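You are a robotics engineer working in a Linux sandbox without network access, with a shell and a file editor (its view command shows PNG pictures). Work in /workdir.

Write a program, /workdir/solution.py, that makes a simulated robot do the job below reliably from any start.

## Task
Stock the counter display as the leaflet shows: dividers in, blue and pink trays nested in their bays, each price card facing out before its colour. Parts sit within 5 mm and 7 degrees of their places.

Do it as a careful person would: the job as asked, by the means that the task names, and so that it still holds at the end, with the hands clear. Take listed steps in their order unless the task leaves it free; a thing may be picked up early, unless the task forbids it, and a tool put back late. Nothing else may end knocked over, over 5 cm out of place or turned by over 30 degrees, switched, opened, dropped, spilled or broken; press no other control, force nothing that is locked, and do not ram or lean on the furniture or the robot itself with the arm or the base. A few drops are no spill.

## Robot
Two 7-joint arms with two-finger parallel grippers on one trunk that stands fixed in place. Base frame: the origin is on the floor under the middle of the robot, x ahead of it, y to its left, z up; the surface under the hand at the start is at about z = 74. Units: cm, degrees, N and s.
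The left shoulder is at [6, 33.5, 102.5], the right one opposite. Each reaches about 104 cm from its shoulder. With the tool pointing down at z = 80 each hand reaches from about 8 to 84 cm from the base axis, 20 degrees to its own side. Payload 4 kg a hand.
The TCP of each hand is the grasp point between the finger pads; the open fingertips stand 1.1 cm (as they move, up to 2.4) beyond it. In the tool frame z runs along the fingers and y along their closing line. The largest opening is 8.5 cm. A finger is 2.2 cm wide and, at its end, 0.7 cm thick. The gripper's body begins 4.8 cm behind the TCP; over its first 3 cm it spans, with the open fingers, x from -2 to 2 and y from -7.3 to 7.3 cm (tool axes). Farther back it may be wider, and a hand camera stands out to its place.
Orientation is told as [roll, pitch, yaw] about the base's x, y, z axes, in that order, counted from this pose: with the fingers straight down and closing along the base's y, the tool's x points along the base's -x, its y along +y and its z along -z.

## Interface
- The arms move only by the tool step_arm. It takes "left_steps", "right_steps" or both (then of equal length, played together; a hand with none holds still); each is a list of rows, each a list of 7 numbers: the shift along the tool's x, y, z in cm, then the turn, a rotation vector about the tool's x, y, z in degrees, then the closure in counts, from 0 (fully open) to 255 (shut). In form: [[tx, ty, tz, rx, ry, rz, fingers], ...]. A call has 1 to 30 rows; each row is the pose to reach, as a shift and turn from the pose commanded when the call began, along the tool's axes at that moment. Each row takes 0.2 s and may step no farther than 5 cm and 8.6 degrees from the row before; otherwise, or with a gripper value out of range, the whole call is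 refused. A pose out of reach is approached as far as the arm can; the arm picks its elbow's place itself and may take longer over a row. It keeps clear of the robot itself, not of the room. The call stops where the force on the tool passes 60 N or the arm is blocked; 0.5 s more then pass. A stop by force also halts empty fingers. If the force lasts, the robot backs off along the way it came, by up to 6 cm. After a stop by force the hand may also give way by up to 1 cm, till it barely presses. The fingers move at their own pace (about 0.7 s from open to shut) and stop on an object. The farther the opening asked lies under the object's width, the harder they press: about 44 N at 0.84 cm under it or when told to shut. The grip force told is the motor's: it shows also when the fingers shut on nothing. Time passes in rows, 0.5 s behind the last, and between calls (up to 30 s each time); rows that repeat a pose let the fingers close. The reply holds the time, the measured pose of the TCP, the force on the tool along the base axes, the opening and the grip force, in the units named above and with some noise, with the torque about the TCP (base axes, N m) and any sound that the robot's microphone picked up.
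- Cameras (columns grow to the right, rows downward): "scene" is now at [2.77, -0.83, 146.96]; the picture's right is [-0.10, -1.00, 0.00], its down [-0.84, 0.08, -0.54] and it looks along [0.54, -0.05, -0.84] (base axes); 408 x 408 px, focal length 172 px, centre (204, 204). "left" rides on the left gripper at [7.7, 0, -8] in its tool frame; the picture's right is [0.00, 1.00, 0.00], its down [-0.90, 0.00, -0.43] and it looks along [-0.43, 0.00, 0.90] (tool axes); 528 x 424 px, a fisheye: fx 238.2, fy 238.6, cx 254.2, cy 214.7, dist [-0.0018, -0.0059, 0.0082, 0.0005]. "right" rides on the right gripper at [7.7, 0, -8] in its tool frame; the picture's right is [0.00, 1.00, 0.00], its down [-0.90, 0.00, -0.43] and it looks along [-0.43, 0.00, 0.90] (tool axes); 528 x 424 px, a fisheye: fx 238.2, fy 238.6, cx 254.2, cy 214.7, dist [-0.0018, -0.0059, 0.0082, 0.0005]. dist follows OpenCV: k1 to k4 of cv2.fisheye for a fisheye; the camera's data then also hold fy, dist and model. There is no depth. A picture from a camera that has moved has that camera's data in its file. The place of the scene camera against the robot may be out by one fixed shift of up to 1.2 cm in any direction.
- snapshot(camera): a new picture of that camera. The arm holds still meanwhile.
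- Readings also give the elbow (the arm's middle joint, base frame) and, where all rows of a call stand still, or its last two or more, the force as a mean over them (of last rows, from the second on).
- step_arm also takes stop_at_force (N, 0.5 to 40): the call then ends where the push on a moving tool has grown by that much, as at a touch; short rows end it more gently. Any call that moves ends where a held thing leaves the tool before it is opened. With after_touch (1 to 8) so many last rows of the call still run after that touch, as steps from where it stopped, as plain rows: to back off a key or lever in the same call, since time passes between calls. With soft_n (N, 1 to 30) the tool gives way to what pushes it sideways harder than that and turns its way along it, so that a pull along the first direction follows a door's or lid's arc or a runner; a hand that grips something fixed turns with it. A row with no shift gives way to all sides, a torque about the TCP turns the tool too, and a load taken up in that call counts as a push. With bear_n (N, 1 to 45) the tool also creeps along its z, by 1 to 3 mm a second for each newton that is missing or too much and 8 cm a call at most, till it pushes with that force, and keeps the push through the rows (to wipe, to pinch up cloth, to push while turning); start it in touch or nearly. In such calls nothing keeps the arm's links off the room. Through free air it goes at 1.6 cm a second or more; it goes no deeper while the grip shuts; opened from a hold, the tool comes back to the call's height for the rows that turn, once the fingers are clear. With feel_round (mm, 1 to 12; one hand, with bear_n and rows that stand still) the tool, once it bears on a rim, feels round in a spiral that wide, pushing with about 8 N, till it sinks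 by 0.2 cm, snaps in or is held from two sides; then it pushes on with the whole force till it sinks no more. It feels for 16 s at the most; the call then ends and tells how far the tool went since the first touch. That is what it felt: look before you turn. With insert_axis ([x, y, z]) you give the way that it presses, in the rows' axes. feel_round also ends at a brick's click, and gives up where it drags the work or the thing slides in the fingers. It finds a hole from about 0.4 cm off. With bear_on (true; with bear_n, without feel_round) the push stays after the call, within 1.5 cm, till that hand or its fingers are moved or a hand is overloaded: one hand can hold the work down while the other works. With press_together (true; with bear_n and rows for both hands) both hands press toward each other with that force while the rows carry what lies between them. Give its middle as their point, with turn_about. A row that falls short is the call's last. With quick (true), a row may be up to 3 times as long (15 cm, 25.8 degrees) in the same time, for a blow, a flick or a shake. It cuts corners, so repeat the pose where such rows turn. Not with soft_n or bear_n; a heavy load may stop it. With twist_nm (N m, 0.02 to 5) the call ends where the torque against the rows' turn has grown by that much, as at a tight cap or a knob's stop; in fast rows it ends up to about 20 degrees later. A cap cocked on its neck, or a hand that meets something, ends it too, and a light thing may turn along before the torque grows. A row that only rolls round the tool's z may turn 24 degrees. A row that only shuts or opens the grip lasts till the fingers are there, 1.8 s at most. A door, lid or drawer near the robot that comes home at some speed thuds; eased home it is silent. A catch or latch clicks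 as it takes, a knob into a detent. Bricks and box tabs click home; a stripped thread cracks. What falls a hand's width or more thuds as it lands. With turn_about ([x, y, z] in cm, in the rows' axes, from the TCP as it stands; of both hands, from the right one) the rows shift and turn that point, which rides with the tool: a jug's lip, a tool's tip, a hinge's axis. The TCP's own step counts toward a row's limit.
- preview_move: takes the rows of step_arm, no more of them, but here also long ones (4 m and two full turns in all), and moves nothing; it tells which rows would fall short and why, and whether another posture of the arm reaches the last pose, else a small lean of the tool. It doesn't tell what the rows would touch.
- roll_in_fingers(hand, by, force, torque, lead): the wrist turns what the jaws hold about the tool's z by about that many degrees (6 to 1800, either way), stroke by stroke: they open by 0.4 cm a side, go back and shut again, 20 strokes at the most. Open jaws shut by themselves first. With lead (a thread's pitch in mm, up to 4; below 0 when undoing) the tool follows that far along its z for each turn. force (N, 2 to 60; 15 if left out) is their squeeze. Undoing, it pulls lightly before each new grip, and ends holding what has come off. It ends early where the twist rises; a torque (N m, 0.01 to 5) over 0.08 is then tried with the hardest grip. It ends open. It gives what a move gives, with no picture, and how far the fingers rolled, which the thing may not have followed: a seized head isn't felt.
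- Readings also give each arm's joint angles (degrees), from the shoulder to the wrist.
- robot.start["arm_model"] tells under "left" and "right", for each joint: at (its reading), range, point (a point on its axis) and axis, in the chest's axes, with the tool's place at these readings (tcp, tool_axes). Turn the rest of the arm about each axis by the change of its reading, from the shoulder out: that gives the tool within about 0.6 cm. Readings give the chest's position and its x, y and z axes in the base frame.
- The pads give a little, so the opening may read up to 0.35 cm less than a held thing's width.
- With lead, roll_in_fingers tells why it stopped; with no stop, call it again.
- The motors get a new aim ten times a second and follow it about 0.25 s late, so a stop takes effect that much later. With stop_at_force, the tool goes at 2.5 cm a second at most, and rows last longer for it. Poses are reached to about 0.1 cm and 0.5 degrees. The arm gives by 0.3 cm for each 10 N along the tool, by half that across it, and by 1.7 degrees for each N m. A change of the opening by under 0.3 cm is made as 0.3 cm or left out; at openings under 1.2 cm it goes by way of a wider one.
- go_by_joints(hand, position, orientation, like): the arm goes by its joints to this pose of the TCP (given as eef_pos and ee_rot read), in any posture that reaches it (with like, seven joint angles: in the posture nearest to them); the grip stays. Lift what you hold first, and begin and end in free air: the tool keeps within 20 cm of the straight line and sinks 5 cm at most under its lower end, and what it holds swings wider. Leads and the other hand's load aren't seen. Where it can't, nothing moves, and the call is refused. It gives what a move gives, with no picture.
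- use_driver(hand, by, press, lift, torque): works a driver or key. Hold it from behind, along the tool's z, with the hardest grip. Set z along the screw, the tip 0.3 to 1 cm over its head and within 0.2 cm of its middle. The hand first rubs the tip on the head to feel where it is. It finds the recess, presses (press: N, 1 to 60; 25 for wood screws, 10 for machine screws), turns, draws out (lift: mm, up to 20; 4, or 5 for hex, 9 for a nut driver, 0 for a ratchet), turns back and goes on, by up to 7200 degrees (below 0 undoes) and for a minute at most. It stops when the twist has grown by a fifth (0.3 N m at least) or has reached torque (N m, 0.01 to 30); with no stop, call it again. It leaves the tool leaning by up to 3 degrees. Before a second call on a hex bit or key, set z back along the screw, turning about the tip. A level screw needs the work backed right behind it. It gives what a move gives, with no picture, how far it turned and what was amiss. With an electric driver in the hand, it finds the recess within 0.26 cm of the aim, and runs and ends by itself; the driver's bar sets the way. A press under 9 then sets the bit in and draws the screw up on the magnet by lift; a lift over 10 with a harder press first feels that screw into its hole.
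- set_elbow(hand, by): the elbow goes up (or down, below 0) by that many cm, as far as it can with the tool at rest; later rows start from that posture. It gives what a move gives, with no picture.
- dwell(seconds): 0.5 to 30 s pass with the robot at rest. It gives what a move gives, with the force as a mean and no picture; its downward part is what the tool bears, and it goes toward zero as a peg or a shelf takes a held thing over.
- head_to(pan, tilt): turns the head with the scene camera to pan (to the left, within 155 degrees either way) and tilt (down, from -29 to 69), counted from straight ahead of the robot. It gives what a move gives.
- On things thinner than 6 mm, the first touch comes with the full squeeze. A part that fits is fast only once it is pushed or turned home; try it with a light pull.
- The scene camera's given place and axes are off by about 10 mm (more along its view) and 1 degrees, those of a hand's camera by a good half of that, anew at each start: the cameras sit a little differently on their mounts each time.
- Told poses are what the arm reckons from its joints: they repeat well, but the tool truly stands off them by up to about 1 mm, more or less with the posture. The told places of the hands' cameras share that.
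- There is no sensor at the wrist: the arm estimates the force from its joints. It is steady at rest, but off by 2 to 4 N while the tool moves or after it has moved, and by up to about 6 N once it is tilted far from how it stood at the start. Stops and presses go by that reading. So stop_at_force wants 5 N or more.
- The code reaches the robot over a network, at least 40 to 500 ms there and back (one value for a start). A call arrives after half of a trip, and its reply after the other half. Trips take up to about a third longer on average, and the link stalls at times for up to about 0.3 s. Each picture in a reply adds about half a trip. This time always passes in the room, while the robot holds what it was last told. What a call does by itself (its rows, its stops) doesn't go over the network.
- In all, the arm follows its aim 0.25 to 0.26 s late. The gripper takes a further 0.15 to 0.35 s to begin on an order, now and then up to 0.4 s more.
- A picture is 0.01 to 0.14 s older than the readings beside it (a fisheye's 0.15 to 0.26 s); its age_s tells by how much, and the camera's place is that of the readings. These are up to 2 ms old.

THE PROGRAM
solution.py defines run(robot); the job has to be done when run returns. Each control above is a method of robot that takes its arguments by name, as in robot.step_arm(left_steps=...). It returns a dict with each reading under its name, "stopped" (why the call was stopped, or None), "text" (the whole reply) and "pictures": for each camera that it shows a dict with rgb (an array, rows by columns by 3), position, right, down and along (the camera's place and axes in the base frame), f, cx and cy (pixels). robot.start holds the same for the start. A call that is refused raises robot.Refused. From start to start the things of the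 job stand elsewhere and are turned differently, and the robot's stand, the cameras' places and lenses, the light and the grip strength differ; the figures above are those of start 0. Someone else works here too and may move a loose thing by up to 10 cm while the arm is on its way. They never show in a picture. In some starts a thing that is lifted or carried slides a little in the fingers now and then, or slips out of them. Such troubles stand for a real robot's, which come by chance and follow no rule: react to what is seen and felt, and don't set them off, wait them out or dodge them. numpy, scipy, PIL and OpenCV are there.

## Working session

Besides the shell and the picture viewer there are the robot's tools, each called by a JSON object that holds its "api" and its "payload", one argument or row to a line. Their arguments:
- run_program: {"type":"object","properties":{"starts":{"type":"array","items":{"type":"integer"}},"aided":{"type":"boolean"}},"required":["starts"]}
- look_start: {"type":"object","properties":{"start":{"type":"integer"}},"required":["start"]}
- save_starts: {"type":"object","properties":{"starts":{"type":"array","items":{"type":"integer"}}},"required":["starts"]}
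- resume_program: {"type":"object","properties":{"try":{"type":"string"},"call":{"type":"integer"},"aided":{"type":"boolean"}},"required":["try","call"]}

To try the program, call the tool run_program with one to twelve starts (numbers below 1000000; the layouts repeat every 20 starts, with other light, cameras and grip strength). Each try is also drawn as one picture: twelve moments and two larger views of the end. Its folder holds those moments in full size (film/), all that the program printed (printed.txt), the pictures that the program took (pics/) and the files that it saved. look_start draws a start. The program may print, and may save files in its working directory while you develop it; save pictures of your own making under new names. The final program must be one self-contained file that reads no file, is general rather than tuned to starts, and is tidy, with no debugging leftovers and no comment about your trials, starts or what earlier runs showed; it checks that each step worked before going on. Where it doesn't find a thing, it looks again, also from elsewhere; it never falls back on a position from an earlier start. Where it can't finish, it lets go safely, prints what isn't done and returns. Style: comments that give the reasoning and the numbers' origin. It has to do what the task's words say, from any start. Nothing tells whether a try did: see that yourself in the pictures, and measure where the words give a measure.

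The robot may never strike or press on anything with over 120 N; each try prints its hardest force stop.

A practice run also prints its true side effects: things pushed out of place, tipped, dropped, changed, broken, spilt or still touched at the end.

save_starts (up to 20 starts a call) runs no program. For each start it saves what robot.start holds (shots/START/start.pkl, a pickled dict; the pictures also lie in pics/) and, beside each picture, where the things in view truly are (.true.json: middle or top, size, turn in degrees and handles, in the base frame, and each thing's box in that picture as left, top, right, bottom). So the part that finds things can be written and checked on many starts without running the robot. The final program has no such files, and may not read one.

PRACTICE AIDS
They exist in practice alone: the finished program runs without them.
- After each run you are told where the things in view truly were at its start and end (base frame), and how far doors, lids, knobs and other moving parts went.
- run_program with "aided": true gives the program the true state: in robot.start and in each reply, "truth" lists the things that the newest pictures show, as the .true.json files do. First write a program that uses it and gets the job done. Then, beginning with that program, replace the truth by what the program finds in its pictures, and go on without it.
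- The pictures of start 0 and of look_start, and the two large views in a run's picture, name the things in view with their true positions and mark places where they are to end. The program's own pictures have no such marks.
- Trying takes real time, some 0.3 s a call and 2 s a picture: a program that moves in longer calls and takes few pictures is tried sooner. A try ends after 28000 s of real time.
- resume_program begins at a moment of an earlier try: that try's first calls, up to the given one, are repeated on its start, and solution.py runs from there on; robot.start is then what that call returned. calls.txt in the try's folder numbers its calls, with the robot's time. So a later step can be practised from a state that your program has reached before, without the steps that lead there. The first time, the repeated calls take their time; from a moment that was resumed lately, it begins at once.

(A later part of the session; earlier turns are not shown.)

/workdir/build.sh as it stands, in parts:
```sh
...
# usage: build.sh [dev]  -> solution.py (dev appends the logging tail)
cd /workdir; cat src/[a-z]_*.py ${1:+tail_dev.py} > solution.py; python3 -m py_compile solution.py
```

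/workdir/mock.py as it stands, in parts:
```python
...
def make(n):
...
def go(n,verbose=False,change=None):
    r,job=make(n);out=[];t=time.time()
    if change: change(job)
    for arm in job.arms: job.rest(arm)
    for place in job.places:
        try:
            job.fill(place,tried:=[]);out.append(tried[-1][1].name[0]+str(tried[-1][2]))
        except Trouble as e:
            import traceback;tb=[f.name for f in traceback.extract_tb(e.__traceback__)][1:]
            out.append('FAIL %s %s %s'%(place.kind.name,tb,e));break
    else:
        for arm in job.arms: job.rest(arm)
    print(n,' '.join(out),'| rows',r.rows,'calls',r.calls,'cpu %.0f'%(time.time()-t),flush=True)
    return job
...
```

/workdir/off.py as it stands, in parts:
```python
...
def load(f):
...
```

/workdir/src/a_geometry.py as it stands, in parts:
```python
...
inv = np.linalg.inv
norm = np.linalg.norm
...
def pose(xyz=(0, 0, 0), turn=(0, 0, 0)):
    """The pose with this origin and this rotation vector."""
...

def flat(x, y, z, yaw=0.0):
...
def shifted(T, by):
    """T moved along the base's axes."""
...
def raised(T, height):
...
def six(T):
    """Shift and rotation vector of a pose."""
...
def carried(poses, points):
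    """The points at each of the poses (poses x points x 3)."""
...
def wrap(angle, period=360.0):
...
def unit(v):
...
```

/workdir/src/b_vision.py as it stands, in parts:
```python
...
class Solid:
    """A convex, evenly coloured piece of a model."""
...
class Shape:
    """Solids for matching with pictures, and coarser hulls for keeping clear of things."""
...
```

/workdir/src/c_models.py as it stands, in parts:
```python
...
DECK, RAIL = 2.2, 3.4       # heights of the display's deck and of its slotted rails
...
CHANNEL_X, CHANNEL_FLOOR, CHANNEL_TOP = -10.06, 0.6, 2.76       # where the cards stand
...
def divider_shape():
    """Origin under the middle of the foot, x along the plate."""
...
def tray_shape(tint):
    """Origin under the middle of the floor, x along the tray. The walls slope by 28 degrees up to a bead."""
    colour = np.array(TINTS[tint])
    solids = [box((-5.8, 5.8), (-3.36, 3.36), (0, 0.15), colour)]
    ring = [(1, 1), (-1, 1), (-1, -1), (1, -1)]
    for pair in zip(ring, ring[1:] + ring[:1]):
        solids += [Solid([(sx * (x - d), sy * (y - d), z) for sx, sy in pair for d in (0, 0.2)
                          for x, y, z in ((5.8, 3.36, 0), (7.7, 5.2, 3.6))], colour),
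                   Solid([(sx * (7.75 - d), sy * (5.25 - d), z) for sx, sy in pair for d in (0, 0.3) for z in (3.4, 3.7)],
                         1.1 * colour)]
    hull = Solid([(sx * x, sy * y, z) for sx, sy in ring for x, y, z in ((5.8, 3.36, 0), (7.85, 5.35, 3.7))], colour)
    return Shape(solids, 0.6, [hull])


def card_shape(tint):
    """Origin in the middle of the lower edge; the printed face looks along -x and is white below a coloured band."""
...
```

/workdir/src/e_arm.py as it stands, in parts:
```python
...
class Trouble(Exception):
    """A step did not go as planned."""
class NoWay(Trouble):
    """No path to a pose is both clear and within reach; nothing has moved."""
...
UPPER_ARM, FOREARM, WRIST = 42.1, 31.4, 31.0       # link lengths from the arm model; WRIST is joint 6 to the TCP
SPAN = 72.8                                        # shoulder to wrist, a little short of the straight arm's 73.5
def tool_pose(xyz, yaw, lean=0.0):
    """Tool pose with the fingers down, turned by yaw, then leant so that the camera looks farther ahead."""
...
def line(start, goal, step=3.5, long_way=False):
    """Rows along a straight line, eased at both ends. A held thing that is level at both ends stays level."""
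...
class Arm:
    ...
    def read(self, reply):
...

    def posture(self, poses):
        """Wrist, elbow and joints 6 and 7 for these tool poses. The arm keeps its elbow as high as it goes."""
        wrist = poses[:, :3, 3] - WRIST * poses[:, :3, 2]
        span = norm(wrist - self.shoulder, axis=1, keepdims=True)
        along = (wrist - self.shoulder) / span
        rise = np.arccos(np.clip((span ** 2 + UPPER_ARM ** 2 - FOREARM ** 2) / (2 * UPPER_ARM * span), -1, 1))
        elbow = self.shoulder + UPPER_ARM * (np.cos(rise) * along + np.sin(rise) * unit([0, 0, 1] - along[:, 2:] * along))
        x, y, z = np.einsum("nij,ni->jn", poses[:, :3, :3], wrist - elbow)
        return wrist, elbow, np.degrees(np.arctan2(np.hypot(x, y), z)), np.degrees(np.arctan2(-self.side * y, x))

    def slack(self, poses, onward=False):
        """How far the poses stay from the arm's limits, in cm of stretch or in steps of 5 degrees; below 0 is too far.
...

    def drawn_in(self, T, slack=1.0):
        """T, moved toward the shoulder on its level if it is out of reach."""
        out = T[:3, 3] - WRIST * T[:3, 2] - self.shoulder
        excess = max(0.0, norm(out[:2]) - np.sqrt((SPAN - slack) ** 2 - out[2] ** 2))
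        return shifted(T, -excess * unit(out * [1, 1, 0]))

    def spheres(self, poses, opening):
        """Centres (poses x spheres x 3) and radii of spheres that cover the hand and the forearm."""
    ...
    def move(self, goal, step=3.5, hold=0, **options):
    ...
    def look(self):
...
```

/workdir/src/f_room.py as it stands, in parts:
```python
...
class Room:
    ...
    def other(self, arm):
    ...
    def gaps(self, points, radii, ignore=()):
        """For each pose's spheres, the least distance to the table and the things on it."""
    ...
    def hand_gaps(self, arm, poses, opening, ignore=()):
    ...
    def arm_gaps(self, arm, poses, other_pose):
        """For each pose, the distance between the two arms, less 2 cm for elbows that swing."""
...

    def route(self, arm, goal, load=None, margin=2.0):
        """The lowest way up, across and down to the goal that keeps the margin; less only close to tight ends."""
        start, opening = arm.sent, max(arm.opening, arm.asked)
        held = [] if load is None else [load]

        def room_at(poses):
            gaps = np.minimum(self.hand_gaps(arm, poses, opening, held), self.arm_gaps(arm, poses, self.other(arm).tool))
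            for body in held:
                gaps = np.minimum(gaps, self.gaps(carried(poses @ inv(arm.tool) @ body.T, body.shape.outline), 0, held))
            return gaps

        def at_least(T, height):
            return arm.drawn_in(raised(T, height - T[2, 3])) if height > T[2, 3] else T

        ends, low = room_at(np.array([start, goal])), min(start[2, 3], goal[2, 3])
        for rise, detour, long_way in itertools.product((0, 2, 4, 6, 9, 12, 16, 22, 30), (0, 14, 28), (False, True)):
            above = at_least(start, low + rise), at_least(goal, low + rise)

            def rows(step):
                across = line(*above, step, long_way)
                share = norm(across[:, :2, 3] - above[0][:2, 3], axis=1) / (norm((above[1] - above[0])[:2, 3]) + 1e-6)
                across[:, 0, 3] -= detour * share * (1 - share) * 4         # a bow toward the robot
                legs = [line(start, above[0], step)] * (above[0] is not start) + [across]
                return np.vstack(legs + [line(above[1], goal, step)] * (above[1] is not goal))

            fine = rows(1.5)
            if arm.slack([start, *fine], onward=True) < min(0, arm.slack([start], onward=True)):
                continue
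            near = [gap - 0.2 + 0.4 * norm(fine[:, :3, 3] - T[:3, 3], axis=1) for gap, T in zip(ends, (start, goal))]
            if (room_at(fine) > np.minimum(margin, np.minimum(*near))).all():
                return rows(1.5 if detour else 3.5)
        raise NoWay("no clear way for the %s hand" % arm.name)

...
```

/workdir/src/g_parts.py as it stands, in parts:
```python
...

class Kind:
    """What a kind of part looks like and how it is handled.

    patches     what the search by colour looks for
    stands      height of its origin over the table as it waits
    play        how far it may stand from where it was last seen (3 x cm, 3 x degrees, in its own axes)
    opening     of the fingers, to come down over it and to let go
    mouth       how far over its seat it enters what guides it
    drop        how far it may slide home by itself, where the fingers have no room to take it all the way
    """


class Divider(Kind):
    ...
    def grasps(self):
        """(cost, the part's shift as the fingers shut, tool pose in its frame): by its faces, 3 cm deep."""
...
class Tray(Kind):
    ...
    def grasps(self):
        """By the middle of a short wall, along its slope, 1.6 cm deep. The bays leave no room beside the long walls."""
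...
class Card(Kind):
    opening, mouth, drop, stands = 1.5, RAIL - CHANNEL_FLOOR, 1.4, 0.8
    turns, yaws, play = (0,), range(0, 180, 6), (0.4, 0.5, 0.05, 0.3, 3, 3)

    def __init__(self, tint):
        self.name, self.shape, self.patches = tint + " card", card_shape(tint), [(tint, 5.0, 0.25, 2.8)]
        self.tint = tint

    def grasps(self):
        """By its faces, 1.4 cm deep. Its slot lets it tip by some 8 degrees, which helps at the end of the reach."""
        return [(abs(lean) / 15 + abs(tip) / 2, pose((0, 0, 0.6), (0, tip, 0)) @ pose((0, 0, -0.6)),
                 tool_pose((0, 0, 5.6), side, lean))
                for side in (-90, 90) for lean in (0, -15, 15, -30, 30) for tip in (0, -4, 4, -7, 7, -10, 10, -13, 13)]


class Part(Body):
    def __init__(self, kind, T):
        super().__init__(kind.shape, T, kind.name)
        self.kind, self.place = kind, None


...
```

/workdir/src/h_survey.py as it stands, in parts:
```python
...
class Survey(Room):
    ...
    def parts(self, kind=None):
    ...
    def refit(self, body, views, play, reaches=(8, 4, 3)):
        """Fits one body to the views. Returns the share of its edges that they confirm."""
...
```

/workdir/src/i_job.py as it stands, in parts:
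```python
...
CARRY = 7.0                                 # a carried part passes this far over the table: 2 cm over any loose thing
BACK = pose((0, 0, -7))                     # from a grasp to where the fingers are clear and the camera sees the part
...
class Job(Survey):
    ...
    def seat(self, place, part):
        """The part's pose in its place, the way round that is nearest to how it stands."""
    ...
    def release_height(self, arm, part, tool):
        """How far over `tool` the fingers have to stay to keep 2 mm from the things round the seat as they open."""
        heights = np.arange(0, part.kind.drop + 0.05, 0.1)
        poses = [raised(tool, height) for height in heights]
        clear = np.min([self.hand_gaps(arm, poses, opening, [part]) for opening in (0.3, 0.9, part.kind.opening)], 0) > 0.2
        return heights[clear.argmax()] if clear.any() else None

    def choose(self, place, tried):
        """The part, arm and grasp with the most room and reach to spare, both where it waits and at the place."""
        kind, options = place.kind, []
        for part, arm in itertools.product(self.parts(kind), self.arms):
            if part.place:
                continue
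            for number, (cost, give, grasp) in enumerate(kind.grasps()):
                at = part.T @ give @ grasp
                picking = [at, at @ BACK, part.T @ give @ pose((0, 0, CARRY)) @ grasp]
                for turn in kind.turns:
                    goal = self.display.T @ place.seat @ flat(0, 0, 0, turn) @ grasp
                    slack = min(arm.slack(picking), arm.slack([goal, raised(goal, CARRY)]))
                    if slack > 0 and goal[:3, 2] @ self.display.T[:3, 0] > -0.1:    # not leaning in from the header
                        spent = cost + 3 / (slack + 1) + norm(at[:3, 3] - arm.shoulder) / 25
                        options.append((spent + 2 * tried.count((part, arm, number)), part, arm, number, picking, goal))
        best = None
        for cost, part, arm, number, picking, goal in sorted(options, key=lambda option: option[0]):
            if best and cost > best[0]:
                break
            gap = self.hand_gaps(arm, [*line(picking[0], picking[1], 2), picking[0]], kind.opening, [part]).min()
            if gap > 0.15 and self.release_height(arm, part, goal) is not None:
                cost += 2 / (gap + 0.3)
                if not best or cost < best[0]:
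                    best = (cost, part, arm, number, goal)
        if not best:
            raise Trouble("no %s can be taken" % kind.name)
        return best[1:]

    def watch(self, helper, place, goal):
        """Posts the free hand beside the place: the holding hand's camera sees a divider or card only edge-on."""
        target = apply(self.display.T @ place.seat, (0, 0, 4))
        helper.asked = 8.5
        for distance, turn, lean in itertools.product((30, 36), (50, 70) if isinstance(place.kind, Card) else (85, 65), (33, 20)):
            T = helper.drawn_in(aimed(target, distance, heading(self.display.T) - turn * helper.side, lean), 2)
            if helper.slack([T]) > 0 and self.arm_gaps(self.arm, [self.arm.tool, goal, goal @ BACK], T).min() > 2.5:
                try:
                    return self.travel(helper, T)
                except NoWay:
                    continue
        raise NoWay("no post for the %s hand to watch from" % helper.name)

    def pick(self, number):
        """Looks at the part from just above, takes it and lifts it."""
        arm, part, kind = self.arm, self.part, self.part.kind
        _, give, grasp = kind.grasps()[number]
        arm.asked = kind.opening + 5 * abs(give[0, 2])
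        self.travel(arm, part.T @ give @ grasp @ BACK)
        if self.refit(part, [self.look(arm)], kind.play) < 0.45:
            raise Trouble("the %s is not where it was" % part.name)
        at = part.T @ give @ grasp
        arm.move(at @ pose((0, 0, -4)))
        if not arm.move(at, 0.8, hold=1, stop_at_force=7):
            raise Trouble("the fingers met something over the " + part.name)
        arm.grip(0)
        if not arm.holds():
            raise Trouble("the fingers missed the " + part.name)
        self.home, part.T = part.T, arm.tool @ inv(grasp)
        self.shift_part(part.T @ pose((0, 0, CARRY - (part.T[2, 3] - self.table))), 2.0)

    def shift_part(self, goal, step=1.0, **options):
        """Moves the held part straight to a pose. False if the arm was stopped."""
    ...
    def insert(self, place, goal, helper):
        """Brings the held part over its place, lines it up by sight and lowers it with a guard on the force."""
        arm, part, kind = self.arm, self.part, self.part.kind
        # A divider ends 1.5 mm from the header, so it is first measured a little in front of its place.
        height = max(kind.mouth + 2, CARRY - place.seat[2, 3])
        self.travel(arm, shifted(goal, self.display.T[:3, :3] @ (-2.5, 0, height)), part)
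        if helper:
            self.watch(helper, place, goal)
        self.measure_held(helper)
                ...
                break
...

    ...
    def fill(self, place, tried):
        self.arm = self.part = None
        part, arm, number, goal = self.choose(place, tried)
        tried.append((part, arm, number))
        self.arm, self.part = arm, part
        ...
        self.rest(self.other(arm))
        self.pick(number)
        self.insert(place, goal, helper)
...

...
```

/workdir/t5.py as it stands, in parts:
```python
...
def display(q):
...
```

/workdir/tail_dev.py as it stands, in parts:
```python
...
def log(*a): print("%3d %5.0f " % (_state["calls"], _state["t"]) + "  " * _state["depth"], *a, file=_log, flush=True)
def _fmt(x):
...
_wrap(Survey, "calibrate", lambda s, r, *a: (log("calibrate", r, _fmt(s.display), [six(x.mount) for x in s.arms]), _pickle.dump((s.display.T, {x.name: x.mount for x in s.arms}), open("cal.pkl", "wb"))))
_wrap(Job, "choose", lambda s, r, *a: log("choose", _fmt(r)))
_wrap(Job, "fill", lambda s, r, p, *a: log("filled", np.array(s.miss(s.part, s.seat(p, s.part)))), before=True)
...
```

```bash
cd /workdir && python3 - <<'E'
p='src/f_room.py'; s=open(p).read()
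a=s.index('        ends, low = room_at'); b=s.index('        raise NoWay("no clear way')
s=s[:a]+'''        def rows(stops, step):
            return np.vstack([line(a, b, step) for a, b in zip(stops, stops[1:]) if a is not b])

        ends, low = room_at(np.array([start, goal])), min(start[2, 3], goal[2, 3])
        bows = [(0, 0), (-12, 0), (12, 0), (0, 15 * arm.side), (-24, 0)]
        for bow, rise, long_way in itertools.product(bows, (0, 2, 4, 6, 9, 12, 16, 22, 30), (False, True)):
            stops = [start, at_least(start, low + rise), at_least(goal, low + rise), goal]
            if long_way or any(bow):
                across = line(*stops[1:3], 1.0, long_way)
                stops.insert(2, arm.drawn_in(shifted(across[len(across) // 2], (*bow, 0))))
            fine = rows(stops, 1.5)
            if arm.slack([start, *fine], onward=True) < min(0, arm.slack([start], onward=True)):
                continue
            near = [gap - 0.2 + 0.4 * norm(fine[:, :3, 3] - T[:3, 3], axis=1) for gap, T in zip(ends, (start, goal))]
            if (room_at(fine) > np.minimum(margin, np.minimum(*near))).all():
                return rows(stops, 3.5)
'''+s[b:]
open(p,'w').write(s)
E
cat > t18.py <<'E'
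from mock import *
def why(job,place):
    kind=place.kind
    for part in job.parts(kind):
        if part.place: continue
        print(part.name,six(part.T))
        rows=[]
        for arm in job.arms:
          for number,(cost,give,grasp) in enumerate(kind.grasps()):
            at=part.T@give@grasp;picking=[at,at@BACK,part.T@give@pose((0,0,CARRY))@grasp]
            for turn in kind.turns:
                goal=job.display.T@place.seat@flat(0,0,0,turn)@grasp
                if goal[:3,2]@job.display.T[:3,0]<=-0.1: continue
                s1,s2=arm.slack(picking),arm.slack([goal,raised(goal,CARRY)])
                if min(s1,s2)<-4: continue
                gap=job.hand_gaps(arm,[*line(picking[0],picking[1],2),picking[0]],kind.opening,[part]).min()
                rows.append((min(s1,s2,gap),arm.name,number,turn,'slack %.1f %.1f gap %.2f'%(s1,s2,gap),job.release_height(arm,part,goal)))
        for r in sorted(rows,key=lambda r:-r[0])[:8]: print('   ',*r[1:])
for n in map(int,sys.argv[1:]):
    job=go(n);done=[p.place for p in job.parts()]
    for place in job.places:
        if place not in done: why(job,place);break
E
python3 t18.py 0 1 | cut -c1-200; time python3 mock.py | cut -c1-220
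```

```text
0 r0 r0 l25 l21 r16 r0 r2 r14 l22 r0 FAIL blue card ['fill', 'choose'] no blue card can be taken | rows 1305 calls 131 cpu 2
blue card [ 82.5 -46.9  74.8   0.    0.    2. ]
    right 25 0 slack 3.9 6.8 gap 0.66 None
    right 61 0 slack 3.9 6.4 gap 0.66 None
    right 7 0 slack 2.6 8.3 gap 0.65 None
    right 52 0 slack 2.6 8.3 gap 0.65 None
    right 43 0 slack 3.9 3.2 gap 0.57 None
    right 79 0 slack 3.9 3.2 gap 0.57 None
    right 16 0 slack 0.1 5.9 gap 0.54 None
    right 70 0 slack 0.1 5.9 gap 0.54 None
1 r0 r25 r25 l7 l7 l7 r13 r0 FAIL pink tray ['fill', 'choose'] no pink tray can be taken | rows 1009 calls 103 cpu 1
pink tray [ 76.6  30.   74.    0.    0.  150. ]
    left 24 180 slack -0.2 -0.1 gap 1.37 2.0
    left 22 180 slack -0.4 3.3 gap 1.40 2.0
    left 21 180 slack -0.4 6.7 gap 1.48 1.9000000000000001
    left 15 180 slack -0.7 -0.6 gap 1.40 2.0
    left 23 180 slack -0.7 7.0 gap 1.40 2.0
    left 14 180 slack 2.3 -1.1 gap 1.48 1.9000000000000001
    left 25 180 slack -1.2 2.3 gap 1.37 2.0
    left 16 180 slack 5.3 -1.6 gap 1.40 2.0
0 r0 r0 l25 l21 r16 r0 r2 r14 l22 r0 FAIL blue card ['fill', 'choose'] no blue card can be taken | rows 1305 calls 131 cpu 2
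1 r0 r25 r25 l7 l7 l7 r13 r0 FAIL pink tray ['fill', 'choose'] no pink tray can be taken | rows 1009 calls 103 cpu 1
2 l0 r25 r10 l7 r14 r0 r0 r0 l9 l7 FAIL blue card ['fill', 'choose'] no blue card can be taken | rows 1289 calls 129 cpu 2
3 r0 l25 l25 l7 l21 l7 l21 r20 r18 FAIL blue tray ['fill', 'insert', 'travel', 'route'] no clear way for the left hand | rows 1291 calls 126 cpu 2
4 r0 l0 l25 FAIL blue tray ['fill', 'insert', 'travel', 'route'] no clear way for the right hand | rows 530 calls 51 cpu 1
5 r0 l0 l0 r0 l7 l21 l21 r2 l11 r0 FAIL blue card ['fill', 'choose'] no blue card can be taken | rows 1506 calls 139 cpu 2
6 r0 l0 l0 l9 r0 r18 r0 l9 l25 r4 FAIL blue card ['fill', 'choose'] no blue card can be taken | rows 1352 calls 131 cpu 2
7 r25 l25 r0 l21 l21 r0 l8 r0 l11 r14 FAIL blue card ['fill', 'choose'] no blue card can be taken | rows 1446 calls 135 cpu 2
8 l0 r0 r2 l21 r14 r2 r0 l7 l27 FAIL blue tray ['fill', 'insert', 'travel', 'route'] no clear way for the right hand | rows 1366 calls 128 cpu 2
9 r0 r0 r10 l23 l21 l7 l8 r14 l25 r2 FAIL blue card ['fill', 'choose'] no blue card can be taken | rows 1427 calls 133 cpu 2
10 r0 l0 l0 r0 l7 l23 l11 r0 l21 l7 FAIL blue card ['fill', 'choose'] no blue card can be taken | rows 1371 calls 133 cpu 2
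11 r0 r0 r0 l7 l7 FAIL blue tray ['fill', 'insert', 'travel', 'route'] no clear way for the right hand | rows 878 calls 78 cpu 1
12 r0 r0 r0 l21 l7 r16 l8 l7 l25 r27 FAIL blue card ['fill', 'choose'] no blue card can be taken | rows 1335 calls 131 cpu 2
13 r0 r0 l10 r14 l21 l21 r0 r0 l23 l7 FAIL blue card ['fill', 'choose'] no blue card can be taken | rows 1364 calls 132 cpu 2
14 r25 r5 r25 r0 l7 r0 l7 r14 l7 r4 FAIL blue card ['fill', 'choose'] no blue card can be taken | rows 1446 calls 134 cpu 2
15 r0 r0 r0 l7 l21 r0 r14 r14 l9 r0 FAIL blue card ['fill', 'choose'] no blue card can be taken | rows 1553 calls 138 cpu 2
16 r0 r0 r1 l7 l23 l7 l23 r0 l7 r13 FAIL blue card ['fill', 'choose'] no blue card can be taken | rows 1346 calls 130 cpu 2
17 r0 r0 r25 l7 l21 r0 l7 l7 l7 FAIL blue tray ['fill', 'insert', 'travel', 'route'] no clear way for the left hand | rows 1214 calls 123 cpu 2
18 r0 r0 r35 l7 l7 l7 l14 r2 r2 r2 FAIL blue card ['fill', 'choose'] no blue card can be taken | rows 1259 calls 128 cpu 2
19 r0 l25 l0 l7 l21 r14 l9 l7 l8 r2 FAIL blue card ['fill', 'choose'] no blue card can be taken | rows 1311 calls 129 cpu 2
real	0m35.942s
user	0m35.674s
sys	0m0.097s
```

```bash
cd /workdir && cat > t19.py <<'E'
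from mock import *
r,job=make(2)
job.bodies=job.bodies[:2]
np.set_printoptions(precision=2)
for place in job.places:
    kind=place.kind;part=Part(kind,job.display.T@place.seat)
    arm=job.arms[place.seat[1,3]<0]
    if place in job.places[3:4]+job.places[9:]:
      for number in (0,3) if isinstance(kind,Tray) else (0,9,27):
        goal=part.T@kind.grasps()[number][2];print(kind.name,number)
        for op in (0.3,0.9,kind.opening):
            P=np.array([raised(goal,h) for h in np.arange(0,2.3,.25)]);pts,rad=arm.spheres(P,op)
            g=np.array([job.gaps(pts[:,[i]],rad[i]) for i in range(len(rad))])
            print('  ',op,g.min(0),g.argmin(0))
    job.bodies.append(part)
E
python3 t19.py
```

```text
Traceback (most recent call last):
  File "/workdir/t19.py", line 7, in <module>
    arm=job.arms[place.seat[1,3]<0]
        ~~~~~~~~^^^^^^^^^^^^^^^^^^^
TypeError: list indices must be integers or slices, not numpy.bool
```

```bash
cd /workdir && sed -i 's/job.arms\[place.seat\[1,3\]<0\]/job.arms[int(place.seat[1,3]<0)]/' t19.py && python3 t19.py
```

```text
blue tray 0
   0.3 [0.6  0.85 1.1  1.35 1.6  1.85 2.1  2.35 2.6  2.85] [9 9 9 9 9 9 9 9 9 9]
   0.9 [0.49 0.74 0.99 1.24 1.49 1.74 1.99 2.24 2.49 2.74] [9 9 9 9 9 9 9 9 9 9]
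   2.0 [0.28 0.53 0.78 1.03 1.28 1.53 1.78 2.03 2.28 2.53] [9 9 9 9 9 9 9 9 9 9]
blue tray 3
   0.3 [0.5  0.75 1.   1.25 1.5  1.75 2.   2.25 2.5  2.75] [9 9 9 9 9 9 9 9 9 9]
   0.9 [0.38 0.63 0.88 1.13 1.38 1.63 1.88 2.13 2.38 2.63] [9 9 9 9 9 9 9 9 9 9]
   2.0 [0.17 0.42 0.67 0.92 1.17 1.42 1.67 1.92 2.17 2.42] [9 9 9 9 9 9 9 9 9 9]
blue tray 0
   0.3 [-0.78 -0.53 -0.46 -0.55 -0.3  -0.05  0.2   0.45  0.7   0.95] [0 0 9 9 9 9 9 9 9 9]
   0.9 [-0.61 -0.36 -0.31 -0.29 -0.41 -0.16  0.09  0.34  0.59  0.84] [0 0 9 9 9 9 9 9 9 9]
   2.0 [-0.31 -0.08  0.08 -0.03 -0.02  0.02 -0.1   0.13  0.38  0.63] [ 0  9 10  9  9  9  9  9  9  9]
blue tray 3
   0.3 [-0.89 -0.64 -0.48 -0.58 -0.4  -0.15  0.1   0.35  0.6   0.85] [ 0  0 10  9  9  9  9  9  9  9]
   0.9 [-0.72 -0.47 -0.42 -0.3  -0.4  -0.27 -0.02  0.23  0.48  0.73] [ 0  0  9 10  9  9  9  9  9  9]
   2.0 [-0.42 -0.17 -0.03 -0.03 -0.13  0.01 -0.1   0.02  0.27  0.52] [ 0  0  9  9  9 10  9  9  9  9]
blue card 0
   0.3 [-0.29 -0.04  0.21  0.21  0.33  0.21  0.24  0.26  0.26  0.21] [6 6 6 2 2 2 1 2 2 1]
   0.9 [-0.26 -0.01  0.01  0.18  0.06  0.08  0.09  0.04  0.01  0.18] [6 6 2 2 2 1 1 2 1 1]
   1.5 [-0.23 -0.15  0.02 -0.1  -0.08 -0.13 -0.17 -0.15  0.02 -0.1 ] [6 2 2 2 2 1 2 1 1 1]
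blue card 9
   0.3 [-0.37 -0.12  0.13  0.26  0.25  0.25  0.19  0.18  0.18  0.23] [6 6 6 2 5 4 2 5 4 1]
   0.9 [-0.34 -0.09  0.1   0.05  0.06  0.03  0.02  0.02  0.08  0.07] [6 6 2 2 5 2 5 4 1 4]
   1.5 [-0.31 -0.06 -0.17 -0.16 -0.16 -0.13 -0.13 -0.12 -0.12 -0.11] [6 6 2 5 4 5 4 2 1 4]
blue card 27
   0.3 [-0.62 -0.37 -0.12  0.13  0.19  0.31  0.24  0.21  0.34  0.21] [6 6 6 6 5 2 5 2 4 4]
   0.9 [-0.6  -0.35 -0.1   0.04  0.09  0.09  0.01  0.14  0.06  0.04] [6 6 6 5 2 5 4 1 4 1]
   1.5 [-0.57 -0.32 -0.12 -0.14 -0.07 -0.14 -0.09 -0.09 -0.17 -0.04] [6 6 5 2 5 4 1 4 1 4]
pink card 0
   0.3 [0.24 0.31 0.29 0.21 0.33 0.21 0.24 0.31 0.29 0.21] [2 2 2 2 2 2 1 1 1 1]
   0.9 [0.09 0.13 0.01 0.18 0.06 0.08 0.09 0.13 0.01 0.18] [2 2 2 2 2 1 1 1 1 1]
   1.5 [-0.03 -0.15  0.02 -0.1  -0.08 -0.13 -0.03 -0.15  0.02 -0.1 ] [2 2 2 2 2 1 1 1 1 1]
pink card 9
   0.3 [0.23 0.21 0.2  0.26 0.25 0.25 0.19 0.19 0.18 0.23] [6 2 5 2 5 4 2 1 4 1]
   0.9 [0.06 0.05 0.1  0.05 0.06 0.03 0.03 0.02 0.08 0.07] [2 5 2 2 5 2 1 4 1 4]
   1.5 [-0.11 -0.06 -0.17 -0.16 -0.16 -0.13 -0.13 -0.08 -0.12 -0.11] [5 5 2 5 4 1 4 1 1 4]
pink card 27
   0.3 [-0.02  0.23  0.19  0.31  0.19  0.31  0.29  0.21  0.34  0.21] [6 6 2 5 5 2 4 2 4 4]
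   0.9 [0.   0.04 0.16 0.04 0.09 0.13 0.01 0.14 0.06 0.04] [6 5 5 5 2 4 4 1 4 1]
   1.5 [-0.17 -0.04 -0.12 -0.14 -0.02 -0.14 -0.09 -0.09 -0.17  0.  ] [5 2 5 2 4 4 1 4 1 1]
```

```bash
cd /workdir && python3 - <<'E'
p='src/c_models.py'; s=open(p).read()
s=s.replace('''    hull = Solid([(sx * x, sy * y, z) for sx, sy in ring for x, y, z in ((5.8, 3.36, 0), (7.85, 5.35, 3.7))], colour)
    return Shape(solids, 0.6, [hull])''','''    outline = (5.8, 3.36, 0), (7.8, 5.3, 3.4), (7.8, 5.3, 3.7)
    return Shape(solids, 0.6, [Solid([(sx * x, sy * y, z) for sx, sy in ring for x, y, z in outline], colour)])''')
open(p,'w').write(s)
p='src/g_parts.py'; s=open(p).read()
s=s.replace("= 1.5, RAIL - CHANNEL_FLOOR, 1.4, 0.8","= 1.3, RAIL - CHANNEL_FLOOR, 1.4, 0.8")
open(p,'w').write(s)
p='src/i_job.py'; s=open(p).read()
s=s.replace("to keep 2 mm from","to keep 1 mm from").replace("part.kind.opening)], 0) > 0.2","part.kind.opening)], 0) > 0.1")
open(p,'w').write(s)
E
python3 t19.py | sed -n '5,16p'; python3 t17.py 3 4 8 11 | cut -c1-250
```

```text
blue tray 3
   0.3 [0.5  0.75 1.   1.25 1.5  1.75 2.   2.25 2.5  2.75] [9 9 9 9 9 9 9 9 9 9]
   0.9 [0.38 0.63 0.88 1.13 1.38 1.63 1.88 2.13 2.38 2.63] [9 9 9 9 9 9 9 9 9 9]
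   2.0 [0.17 0.42 0.67 0.92 1.17 1.42 1.67 1.92 2.17 2.42] [9 9 9 9 9 9 9 9 9 9]
blue tray 0
   0.3 [-0.78 -0.53 -0.56 -0.55 -0.3  -0.05  0.2   0.45  0.7   0.95] [0 0 9 9 9 9 9 9 9 9]
   0.9 [-0.61 -0.37 -0.31 -0.37 -0.37 -0.16  0.09  0.34  0.59  0.84] [0 9 9 9 9 9 9 9 9 9]
   2.0 [-0.31 -0.06  0.15  0.15  0.15  0.15  0.15  0.15  0.38  0.63] [0 0 9 9 9 9 9 9 9 9]
blue tray 3
   0.3 [-0.89 -0.64 -0.56 -0.65 -0.4  -0.15  0.1   0.35  0.6   0.85] [0 0 9 9 9 9 9 9 9 9]
   0.9 [-0.72 -0.47 -0.42 -0.38 -0.42 -0.27 -0.02  0.23  0.48  0.73] [0 0 9 9 9 9 9 9 9 9]
   2.0 [-0.42 -0.17  0.08  0.09  0.09  0.09  0.09  0.09  0.27  0.52] [0 0 0 9 9 9 9 9 9 9]
start [ 46.176 -41.24   85.256] (np.float64(85.96542407548922), array([-28.538,  18.357,   0.   ])) goal [ 37.474 -10.6    89.256] (np.float64(84.96542407548922), array([-28.538,  18.357,   0.   ])) other [ 32. -45. 108.] (np.float64(-119.99999999999
hand [7.5 6.6 5.8 5.9 4.6 3.9 2.9 2.4 2.6 2.8 3.1 3.4 3.7 3.8 4.  4.2 4.4 4.6 4.9 5.  5.2 5.3]
arms [ 1.2  2.   2.8  3.7  4.8  6.   7.3  8.5  9.6 10.7 11.5 12.5 13.7 14.8 16.  17.2 18.4 19.3 20.1 20.9 21.7 22.4]
load [ 4.2  3.1  2.1  0.9  1.   0.3 -0.   0.   0.2  0.7  1.1  1.7  1.9  2.1  2.4  2.7  3.   3.2  3.4  3.5  3.7  3.8]
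j6 [48.8 46.1 43.7 41.4 39.2 37.  34.7 32.5 30.4 28.3 26.3 24.4 22.7 21.2 19.9 18.7 17.7 16.8 16.  15.4 14.8 14.3]
j7 [ 15.5  14.2  12.9  11.6  10.2   8.7   7.1   5.3   3.3   1.1  -1.3  -3.9  -6.6  -9.4 -12.3 -15.1 -17.9 -20.6 -23.2 -25.7 -28.1 -30.5] 15.523988859169194 0.46256920242689326
3 r0 l25 l25 l7 l21 l7 l21 r16 r18 FAIL blue tray ['fill', 'insert', 'travel', 'route', 'route'] no clear way for the left hand | rows 1292 calls 126 cpu 2
start [ 43.2 -50.7  85.3] (np.float64(-80.0), array([28., -0.,  0.])) goal [47.5  4.4 87.5] (np.float64(-90.0), array([28., -0.,  0.])) other [ 32.  45. 108.] (np.float64(119.99999999999997), array([0., 0., 0.]))
hand [8.5 8.6 8.6 8.6 8.7 8.7 8.8 8.5 7.1 6.3 5.3 5.4 5.5 5.5 5.6 5.7 5.8 5.8 5.9 4.9 4.1 4.  4.  4.  4.  4.  4.8 4.  4.  4.  4.1 4.1 4.1 4.1 4.1 4.1 4.9]
arms [65.6 64.9 64.3 63.6 62.9 62.2 61.4 60.6 59.8 58.9 58.  57.1 56.1 55.2 54.2 53.2 52.2 51.2 50.2 49.2 47.5 45.7 44.  42.2 40.5 38.9 37.3 35.9 34.5 33.1 31.9 30.5 29.3
 28.  26.8 25.6 24.5]
load [7.  7.  6.8 6.2 6.  5.  4.3 3.6 3.7 3.8 3.8 3.9 3.9 4.  4.1 4.2 4.2 3.9 3.1 1.8 1.1 1.1 1.2 1.3 1.4 1.4 2.3 1.5 1.6 1.7 1.7 1.8 1.8 1.9 1.9 2.  2.8]
j6 [22.3 21.3 20.3 19.4 18.4 17.3 16.3 15.2 14.  12.8 11.5 10.2  8.9  7.7  6.6  6.   5.9  6.5  7.6  9.1 10.7 12.5 14.3 16.1 17.9 19.6 21.3 23.  24.5 26.1 27.5 28.9 30.3
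 31.6 32.9 34.1 35.4]
j7 [-150.1 -149.3 -148.3 -147.3 -146.1 -144.8 -143.3 -141.5 -139.4 -136.7 -133.4 -129.  -123.  -114.6 -102.7  -86.6  -67.7  -50.   -36.1  -26.3  -19.5  -14.6  -11.1   -8.4
   -6.3   -4.7   -3.3   -2.2   -1.3   -0.5    0.2    0.8    1.4    1.9    2.3    2.8    3.2] -150.14274614619734 -1.2192543512527922
4 r0 r0 l0 FAIL blue tray ['fill', 'insert', 'travel', 'route', 'route'] no clear way for the right hand | rows 527 calls 51 cpu 1
start [ 50.6 -30.1  85.3] (np.float64(-66.00000000000003), array([28.,  0.,  0.])) goal [37.5  4.4 89.3] (np.float64(-89.99999999999999), array([28., -0.,  0.])) other [ 32.  45. 108.] (np.float64(119.99999999999997), array([-0.,  0.,  0.]))
hand [5.9 7.  7.8 7.9 7.4 6.5 5.9 5.1 3.8 2.9 2.8 3.  3.2 3.4 3.6 3.9 4.  4.2 4.4 4.5 4.7 4.8 5.  5.2 5.3 5.4]
arms [57.3 56.6 55.8 55.1 54.3 53.4 52.5 51.4 49.8 48.1 46.4 44.6 42.8 41.  39.2 37.4 35.6 34.  32.4 31.  29.7 28.5 27.3 26.3 25.3 24.3]
load [ 3.5  2.6  1.8  1.5  0.9  1.   0.4  0.8  0.3 -0.1  0.3 -0.  -0.  -0.1  0.2  0.5  1.1  1.8  2.4  2.8  2.9  3.1  3.4  3.6  3.7  3.8]
j6 [13.  11.8 10.5  9.2  7.7  6.2  4.6  3.   2.   3.1  5.2  7.7 10.3 13.1 15.8 18.6 21.2 23.8 26.1 28.4 30.5 32.4 34.2 35.9 37.6 39.2]
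j7 [-159.7 -158.8 -157.7 -156.3 -154.1 -150.5 -143.6 -127.1  -81.8  -33.8  -16.1   -9.4   -6.5   -5.2   -4.8   -4.8   -5.1   -5.5   -5.9   -6.4   -6.8   -7.3   -7.7   -8.
   -8.4   -8.8] -159.66117309636923 -1.9914303886338551
8 l0 r0 r2 l21 r14 r2 r0 l7 l27 FAIL blue tray ['fill', 'insert', 'travel', 'route', 'route'] no clear way for the right hand | rows 1374 calls 128 cpu 2
start [ 33.3 -57.1  85.3] (np.float64(-83.99999999999999), array([28., -0.,  0.])) goal [42.5 -5.6 88.1] (np.float64(-90.0), array([28., -0.,  0.])) other [ 32.  45. 108.] (np.float64(119.99999999999999), array([0., 0., 0.]))
hand [8.5 8.6 8.6 8.4 7.3 6.3 6.2 5.3 5.3 5.4 5.5 5.6 5.7 5.8 5.9 6.  6.1 6.1 5.4 5.3 5.3 5.3 5.2 5.2 5.  4.8 4.8 4.8 4.8 4.8 4.8 4.7 4.7 4.7 4.7 5.1]
arms [67.8 67.1 66.5 65.8 65.1 64.4 63.7 62.9 62.  61.1 60.2 59.2 58.3 57.3 56.3 55.3 54.4 53.6 52.7 51.9 51.1 50.2 49.2 48.3 47.2 45.6 44.2 42.8 41.6 40.4 39.1 38.  36.9
 35.8 34.8 33.8]
load [5.2 4.9 4.  3.5 3.5 3.6 3.7 3.7 3.8 3.9 4.  4.1 4.2 4.2 4.3 4.4 3.6 2.7 1.4 1.4 1.5 1.6 1.7 1.7 1.8 2.2 2.  2.1 2.2 2.2 2.3 2.4 2.4 2.5 2.5 2.9]
j6 [28.6 27.8 27.  26.1 25.3 24.4 23.5 22.6 21.6 20.5 19.4 18.2 16.9 15.5 14.1 12.7 11.4 10.4  9.8  9.7 10.2 11.1 12.2 13.5 14.8 16.1 17.5 18.7 20.  21.2 22.3 23.4 24.5
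 25.5 26.5 27.6]
j7 [-140.2 -139.3 -138.3 -137.3 -136.3 -135.1 -133.9 -132.5 -131.1 -129.4 -127.6 -125.5 -123.  -119.9 -115.8 -110.2 -102.8  -93.   -81.2  -68.6  -56.9  -47.   -39.1  -33.
  -28.2  -24.4  -21.3  -18.8  -16.7  -14.9  -13.4  -12.1  -10.9   -9.8   -8.8   -7.9] -140.16620191739915 -6.689054566238632
11 r0 r0 r0 l7 l7 FAIL blue tray ['fill', 'insert', 'travel', 'route', 'route'] no clear way for the right hand | rows 878 calls 78 cpu 1
```

```bash
cd /workdir && python3 - <<'E'
p='src/e_arm.py'; s=open(p).read()
a=s.index('    def posture('); b=s.index('    def drawn_in')
s=s[:a]+'''    def posture(self, poses, swing=0.0):
        """Wrist, elbow and joints 6 and 7 for these tool poses. The arm keeps its elbow as high as it goes."""
        wrist = poses[:, :3, 3] - WRIST * poses[:, :3, 2]
        span = norm(wrist - self.shoulder, axis=1, keepdims=True)
        along = (wrist - self.shoulder) / span
        up = unit([0, 0, 1] - along[:, 2:] * along)
        up = np.cos(swing) * up + np.sin(swing) * np.cross(along, up)
        rise = np.arccos(np.clip((span ** 2 + UPPER_ARM ** 2 - FOREARM ** 2) / (2 * UPPER_ARM * span), -1, 1))
        elbow = self.shoulder + UPPER_ARM * (np.cos(rise) * along + np.sin(rise) * up)
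        x, y, z = np.einsum("nij,ni->jn", poses[:, :3, :3], wrist - elbow)
        return wrist, elbow, np.degrees(np.arctan2(np.hypot(x, y), z)), np.degrees(np.arctan2(-self.side * y, x))

    def slacks(self, poses, wound=0.0):
        """How far each pose of a path is from the arm's limits, in cm of stretch or steps of 5 degrees; below 0 is too far.

        Joint 4 folds to 145 degrees (a span of 25 cm). Joint 6 ends at 117 degrees, and near 0 the wrist flips.
        Joint 7 winds on from `wound` and ends at 175 degrees either way, but the arm swings its elbow to spare it.
        """
        poses = np.asarray(poses)
        wrist, _, joint6, joint7 = self.posture(poses)
        spared = np.minimum(abs(wrap(self.posture(poses, 0.4)[3] - joint7)), 15)
        span, joint7 = norm(wrist - self.shoulder, axis=1), np.unwrap([wound, *joint7], period=360)[1:]
        return np.min([SPAN - span, span - 27, (113 - joint6) / 5, (joint6 - 12) / 5, (172 + spared - abs(joint7)) / 5], 0)

'''+s[b:]
open(p,'w').write(s)
p='src/f_room.py'; s=open(p).read()
a=s.index('    def route(')
s=s[:a]+'''    def route(self, arm, start, goal, wound, load=None, grasp=None):
        """The lowest way up, across and down that keeps 2 cm from everything; less only close to tight ends.

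        `grasp` is the pose of the tool in the frame of the load.
        """
        opening, held = (8.5 if arm.asked > 3 else 3.0, []) if load is None else (0.5, [load])

        def room_at(poses):
            gaps = np.minimum(self.hand_gaps(arm, poses, opening, held), self.arm_gaps(arm, poses, self.other(arm).tool))
            for body in held:
                gaps = np.minimum(gaps, self.gaps(carried(poses @ inv(grasp), body.shape.outline), 0, held))
            return gaps

        def at_least(T, height):
            return arm.drawn_in(raised(T, height - T[2, 3])) if height > T[2, 3] else T

        def rows(stops, step):
            return np.vstack([line(a, b, step) for a, b in zip(stops, stops[1:]) if a is not b])

        ends, low = room_at(np.array([start, goal])), min(start[2, 3], goal[2, 3])
        bows = [(0, 0), (-12, 0), (12, 0), (0, 15 * arm.side), (-24, 0)]
        for bow, rise, long_way in itertools.product(bows, (0, 2, 4, 6, 9, 12, 16, 22, 30), (False, True)):
            stops = [start, at_least(start, low + rise), at_least(goal, low + rise), goal]
            if long_way or any(bow):
                across = line(*stops[1:3], 1.0, long_way)
                stops.insert(2, arm.drawn_in(shifted(across[len(across) // 2], (*bow, 0))))
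            fine = rows(stops, 1.5)
            slacks = arm.slacks([start, *fine], wound)
            if slacks[-1] < 0 or slacks.min() < min(0, slacks[0] - 1):
                continue
            near = [gap - 0.2 + 0.4 * norm(fine[:, :3, 3] - T[:3, 3], axis=1) for gap, T in zip(ends, (start, goal))]
            if (room_at(fine) > np.minimum(2.0, np.minimum(*near))).all():
                return rows(stops, 3.5)
        raise NoWay("no clear way for the %s hand" % arm.name)

    def travel(self, arm, goal, load=None):
        """Moves along a clear route and rests for two rows, since a picture is up to 0.26 s old."""
        grasp = None if load is None else inv(load.T) @ arm.tool
        done = arm.play(self.route(arm, arm.sent, goal, arm.joints[6], load, grasp), hold=2)
        if load is not None:
            load.T = arm.tool @ inv(grasp)
        if not done:
            raise Trouble("the %s hand did not get through" % arm.name)
'''
open(p,'w').write(s)
p='src/i_job.py'; s=open(p).read()
a=s.index('    def choose(');b=s.index('    def watch(')
s=s[:a]+'''    def lifted(self, T):
        return T @ pose((0, 0, max(CARRY - (T[2, 3] - self.table), 3.0)))

    def staged(self, place, goal):
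        """Where the hand stops to have its part measured: a divider's place is only 1.5 mm from the header."""
        return shifted(goal, self.display.T[:3, :3] @ (-2.5, 0, max(place.kind.mouth + 2, CARRY - place.seat[2, 3])))

    def options(self, place, tried):
        """The parts, arms and grasps that are within reach at both ends, those with most to spare first."""
        kind, options = place.kind, []
        for part, arm in itertools.product([part for part in self.parts(kind) if not part.place], self.arms):
            for grasp, turn in itertools.product(kind.grasps, kind.turns):
                goal = self.display.T @ place.seat @ flat(0, 0, 0, turn) @ grasp.tool
                if goal[:3, 2] @ self.display.T[:3, 0] < -0.1:          # the hand would lean in over the header
                    continue
                at = grasp.on(part.T)
                slack = min(arm.slacks([at, at @ BACK, self.lifted(part.T @ grasp.give) @ grasp.tool]).min(),
                            arm.slacks([goal, self.staged(place, goal)]).min())
                if slack > 0:
                    gap = self.hand_gaps(arm, [at, *line(at, at @ BACK, 2)], grasp.opening, [part]).min()
                    if gap > 0.15:
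                        cost = grasp.cost + 3 / (slack + 1) + 2 / (gap + 0.3) + norm(at[:3, 3] - arm.shoulder) / 25
                        options.append((cost + 2 * tried.count((part, arm, grasp)), part, arm, grasp, goal))
        return [option[1:] for option in sorted(options, key=lambda option: option[0])]

    def choose(self, place, tried):
        """The best option that also has a clear way to the place and room there to let go."""
        for part, arm, grasp, goal in self.options(place, tried):
            if self.release_height(arm, part, goal) is not None:
                start = self.lifted(part.T @ grasp.give) @ grasp.tool
                try:
                    self.route(arm, start, self.staged(place, goal), 0.0, part, grasp.tool)
                    return part, arm, grasp, goal
                except NoWay:
                    continue
        raise Trouble("no %s can be taken" % place.kind.name)

'''+s[b:]
s=s.replace("helper.slack([T]) > 0","helper.slacks([T])[0] > 0")
a=s.index('    def pick(');b=s.index('        arm.move(at @ pose((0, 0, -4)))')
s=s[:a]+'''    def pick(self, grasp):
        """Looks at the part from just above, takes it and lifts it."""
        arm, part = self.arm, self.part
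        arm.asked = grasp.opening
        self.travel(arm, grasp.on(part.T) @ BACK)
        if self.refit(part, [self.look(arm)], part.kind.play) < 0.45:
            raise Trouble("the %s is not where it was" % part.name)
        at = grasp.on(part.T)
'''+s[b:]
s=s.replace('''arm.tool @ inv(grasp)
        self.shift_part(part.T @ pose((0, 0, CARRY - (part.T[2, 3] - self.table))), 2.0)''','''arm.tool @ inv(grasp.tool)
        self.shift_part(self.lifted(part.T), 2.0)''')
s=s.replace('''        # A divider ends 1.5 mm from the header, so it is first measured a little in front of its place.
        height = max(kind.mouth + 2, CARRY - place.seat[2, 3])
        self.travel(arm, shifted(goal, self.display.T[:3, :3] @ (-2.5, 0, height)), part)''','''        self.travel(arm, self.staged(place, goal), part)''')
s=s.replace('''        part, arm, number, goal = self.choose(place, tried)
        tried.append((part, arm, number))''','''        part, arm, grasp, goal = self.choose(place, tried)
        tried.append((part, arm, grasp))''').replace("self.pick(number)","self.pick(grasp)")
open(p,'w').write(s)
p='src/g_parts.py'; s=open(p).read()
a=s.index('class Kind:');b=s.index('class Part(')
s=s[:a]+'''class Grasp:
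    """The tool's pose in a part's frame. `give` is how the part yields as the fingers shut; dear grasps come last."""

    def __init__(self, tool, opening, cost, give=np.eye(4)):
        self.tool, self.opening, self.cost, self.give = tool, opening, cost, give

    def on(self, T):
        return T @ self.give @ self.tool


class Kind:
    """What a kind of part looks like and how it is handled.

    patches     what the search by colour looks for
    stands      height of its origin over the table as it waits
    play        how far it may stand from where it was last seen (3 x cm, 3 x degrees, in its own axes)
    opening     of the fingers, to let go
    mouth       how far over its seat it enters what guides it
    drop        how far it may slide home by itself, where the fingers have no room to take it all the way
    """


class Divider(Kind):
    name, opening, mouth, drop, stands = "divider", 1.8, RAIL - DECK, 0.0, 0.0
    turns, yaws, play = (0, 180), range(0, 180, 3), (0.8, 0.4, 0.04, 0.2, 0.1, 2)

    def __init__(self):
        self.shape, self.patches = divider_shape(), [("grey", 4.7, 9, 0.3), ("grey", 0.2, 7.5, 0.9)]
        # By its faces, 3 cm deep.
        self.grasps = [Grasp(flat(0, 0, 0, side) @ tool_pose((shift, 0, 4.4), 0, lean), 1.8, abs(shift) / 3 + abs(lean) / 15)
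                       for side in (0, 180) for shift in (0, -3, 3, -6, 6) for lean in (0, -15, 15, -30, 30)]


class Tray(Kind):
    opening, mouth, drop, stands = 2.0, 5.0, 2.0, 0.0
    turns, yaws, play = (0, 180), range(0, 180, 4), (0.6, 0.6, 0.04, 0.2, 0.2, 3)

    def __init__(self, tint):
        self.name, self.shape, self.patches = tint + " tray", tray_shape(tint), [(tint, 3.6, 7.7, 5.2)]
        # By the middle of a short wall, along its slope, 1.6 cm deep. The bays leave no room beside the long walls.
        wall = pose((-7.65, 0, 3.55), (0, -28, 0))
        self.grasps = [Grasp(flat(0, 0, 0, end) @ wall @ tool_pose((0, 0, 0.8), side, lean), 2.0, abs(lean) / 12)
                       for end in (0, 180) for side in (-90, 90) for lean in (0, -10, 10, -20, 20, -32, 32)]


class Card(Kind):
    opening, mouth, drop, stands = 1.3, RAIL - CHANNEL_FLOOR, 1.4, 0.8
    turns, yaws, play = (0,), range(0, 180, 6), (0.4, 0.5, 0.05, 0.3, 3, 3)

    def __init__(self, tint):
        self.name, self.shape, self.patches = tint + " card", card_shape(tint), [(tint, 5.0, 0.25, 2.8)]
        self.tint = tint
        # By its faces, 1.4 cm deep. Its slot lets it tip by some 8 degrees, which helps at the end of the reach.
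        self.grasps = [Grasp(tool_pose((0, 0, 5.6), side, lean), 1.5 + abs(tip) / 12, abs(lean) / 15 + abs(tip) / 2,
                             pose((0, 0, 0.6), (0, tip, 0)) @ pose((0, 0, -0.6)))
                       for side in (-90, 90) for lean in (0, -15, 15, -30, 30) for tip in (0, -4, 4, -7, 7, -10, 10, -13, 13)]


'''+s[b:]
open(p,'w').write(s)
p='mock.py'; s=open(p).read()
s=s.replace("str(tried[-1][2])","str(place.kind.grasps.index(tried[-1][2]))")
open(p,'w').write(s)
p='tail_dev.py'; s=open(p).read()
s=s.replace('''log("choose", _fmt(r))''','''log("choose", _fmt((r[0], r[1], r[0].kind.grasps.index(r[2]), r[3])))''')
open(p,'w').write(s)
E
(python3 mock.py 0 1 2 3 4 5 6 7 8 9 >a.txt 2>&1 & python3 mock.py 10 11 12 13 14 15 16 17 18 19 > b.txt 2>&1; wait); cat a.txt b.txt | cut -c1-220
```

```text
0 r0 l0 l0 l14 r16 r0 r2 r14 FAIL pink tray ['fill', 'choose'] no pink tray can be taken | rows 1118 calls 109 cpu 18
1 r0 l0 l25 l0 l7 l7 l14 FAIL blue tray ['fill', 'choose'] no blue tray can be taken | rows 963 calls 94 cpu 7
2 l25 l0 l10 l0 r14 r0 r0 r0 l11 l7 FAIL blue card ['fill', 'choose'] no blue card can be taken | rows 1351 calls 132 cpu 40
3 r0 l25 l25 l0 FAIL pink tray ['fill', 'pick', 'travel', 'route'] no clear way for the left hand | rows 644 calls 59 cpu 6
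4 r0 l0 l0 l14 FAIL pink tray ['fill', 'pick', 'travel', 'route'] no clear way for the left hand | rows 674 calls 60 cpu 6
5 r0 r30 l0 l14 FAIL pink tray ['fill', 'pick', 'travel', 'route'] no clear way for the left hand | rows 784 calls 64 cpu 10
6 r0 l0 l5 r9 r14 l7 l14 r23 r0 l9 FAIL blue card ['fill', 'choose'] no blue card can be taken | rows 1483 calls 135 cpu 24
7 r0 l25 l25 l14 l21 r7 FAIL pink tray ['fill', 'choose'] no pink tray can be taken | rows 983 calls 87 cpu 10
8 l0 l0 r2 r2 r14 l14 l14 l0 FAIL pink tray ['fill', 'pick', 'travel', 'route'] no clear way for the left hand | rows 1291 calls 112 cpu 6
9 r0 l0 l0 l0 l21 l15 l15 FAIL blue tray ['fill', 'choose'] no blue tray can be taken | rows 990 calls 95 cpu 16
10 r0 l0 l0 l14 FAIL pink tray ['fill', 'pick', 'travel', 'route'] no clear way for the left hand | rows 640 calls 59 cpu 9
11 r0 l0 l25 l0 FAIL pink tray ['fill', 'pick', 'travel', 'route'] no clear way for the left hand | rows 640 calls 59 cpu 14
12 r0 l0 l0 l14 l7 l7 l8 FAIL blue tray ['fill', 'choose'] no blue tray can be taken | rows 980 calls 94 cpu 24
13 r0 l0 l10 l14 FAIL pink tray ['fill', 'pick', 'travel', 'route'] no clear way for the left hand | rows 670 calls 60 cpu 6
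14 r0 r5 r0 r0 r16 r14 r2 r0 r20 r4 r0 r0 | rows 1649 calls 160 cpu 16
15 r0 l0 l0 l0 FAIL pink tray ['fill', 'pick', 'travel', 'route'] no clear way for the left hand | rows 731 calls 62 cpu 12
16 r0 r27 r5 r0 r16 l23 l21 l7 l7 r13 r0 r0 | rows 1695 calls 161 cpu 12
17 l0 l0 l2 l0 FAIL pink tray ['fill', 'pick', 'travel', 'route'] no clear way for the left hand | rows 743 calls 63 cpu 6
18 r0 r30 r5 r2 r2 l0 l0 l0 l14 r13 r0 r0 | rows 1857 calls 166 cpu 16
19 r0 l0 l0 l0 l21 l7 l1 FAIL blue tray ['fill', 'choose'] no blue tray can be taken | rows 1001 calls 94 cpu 11
```

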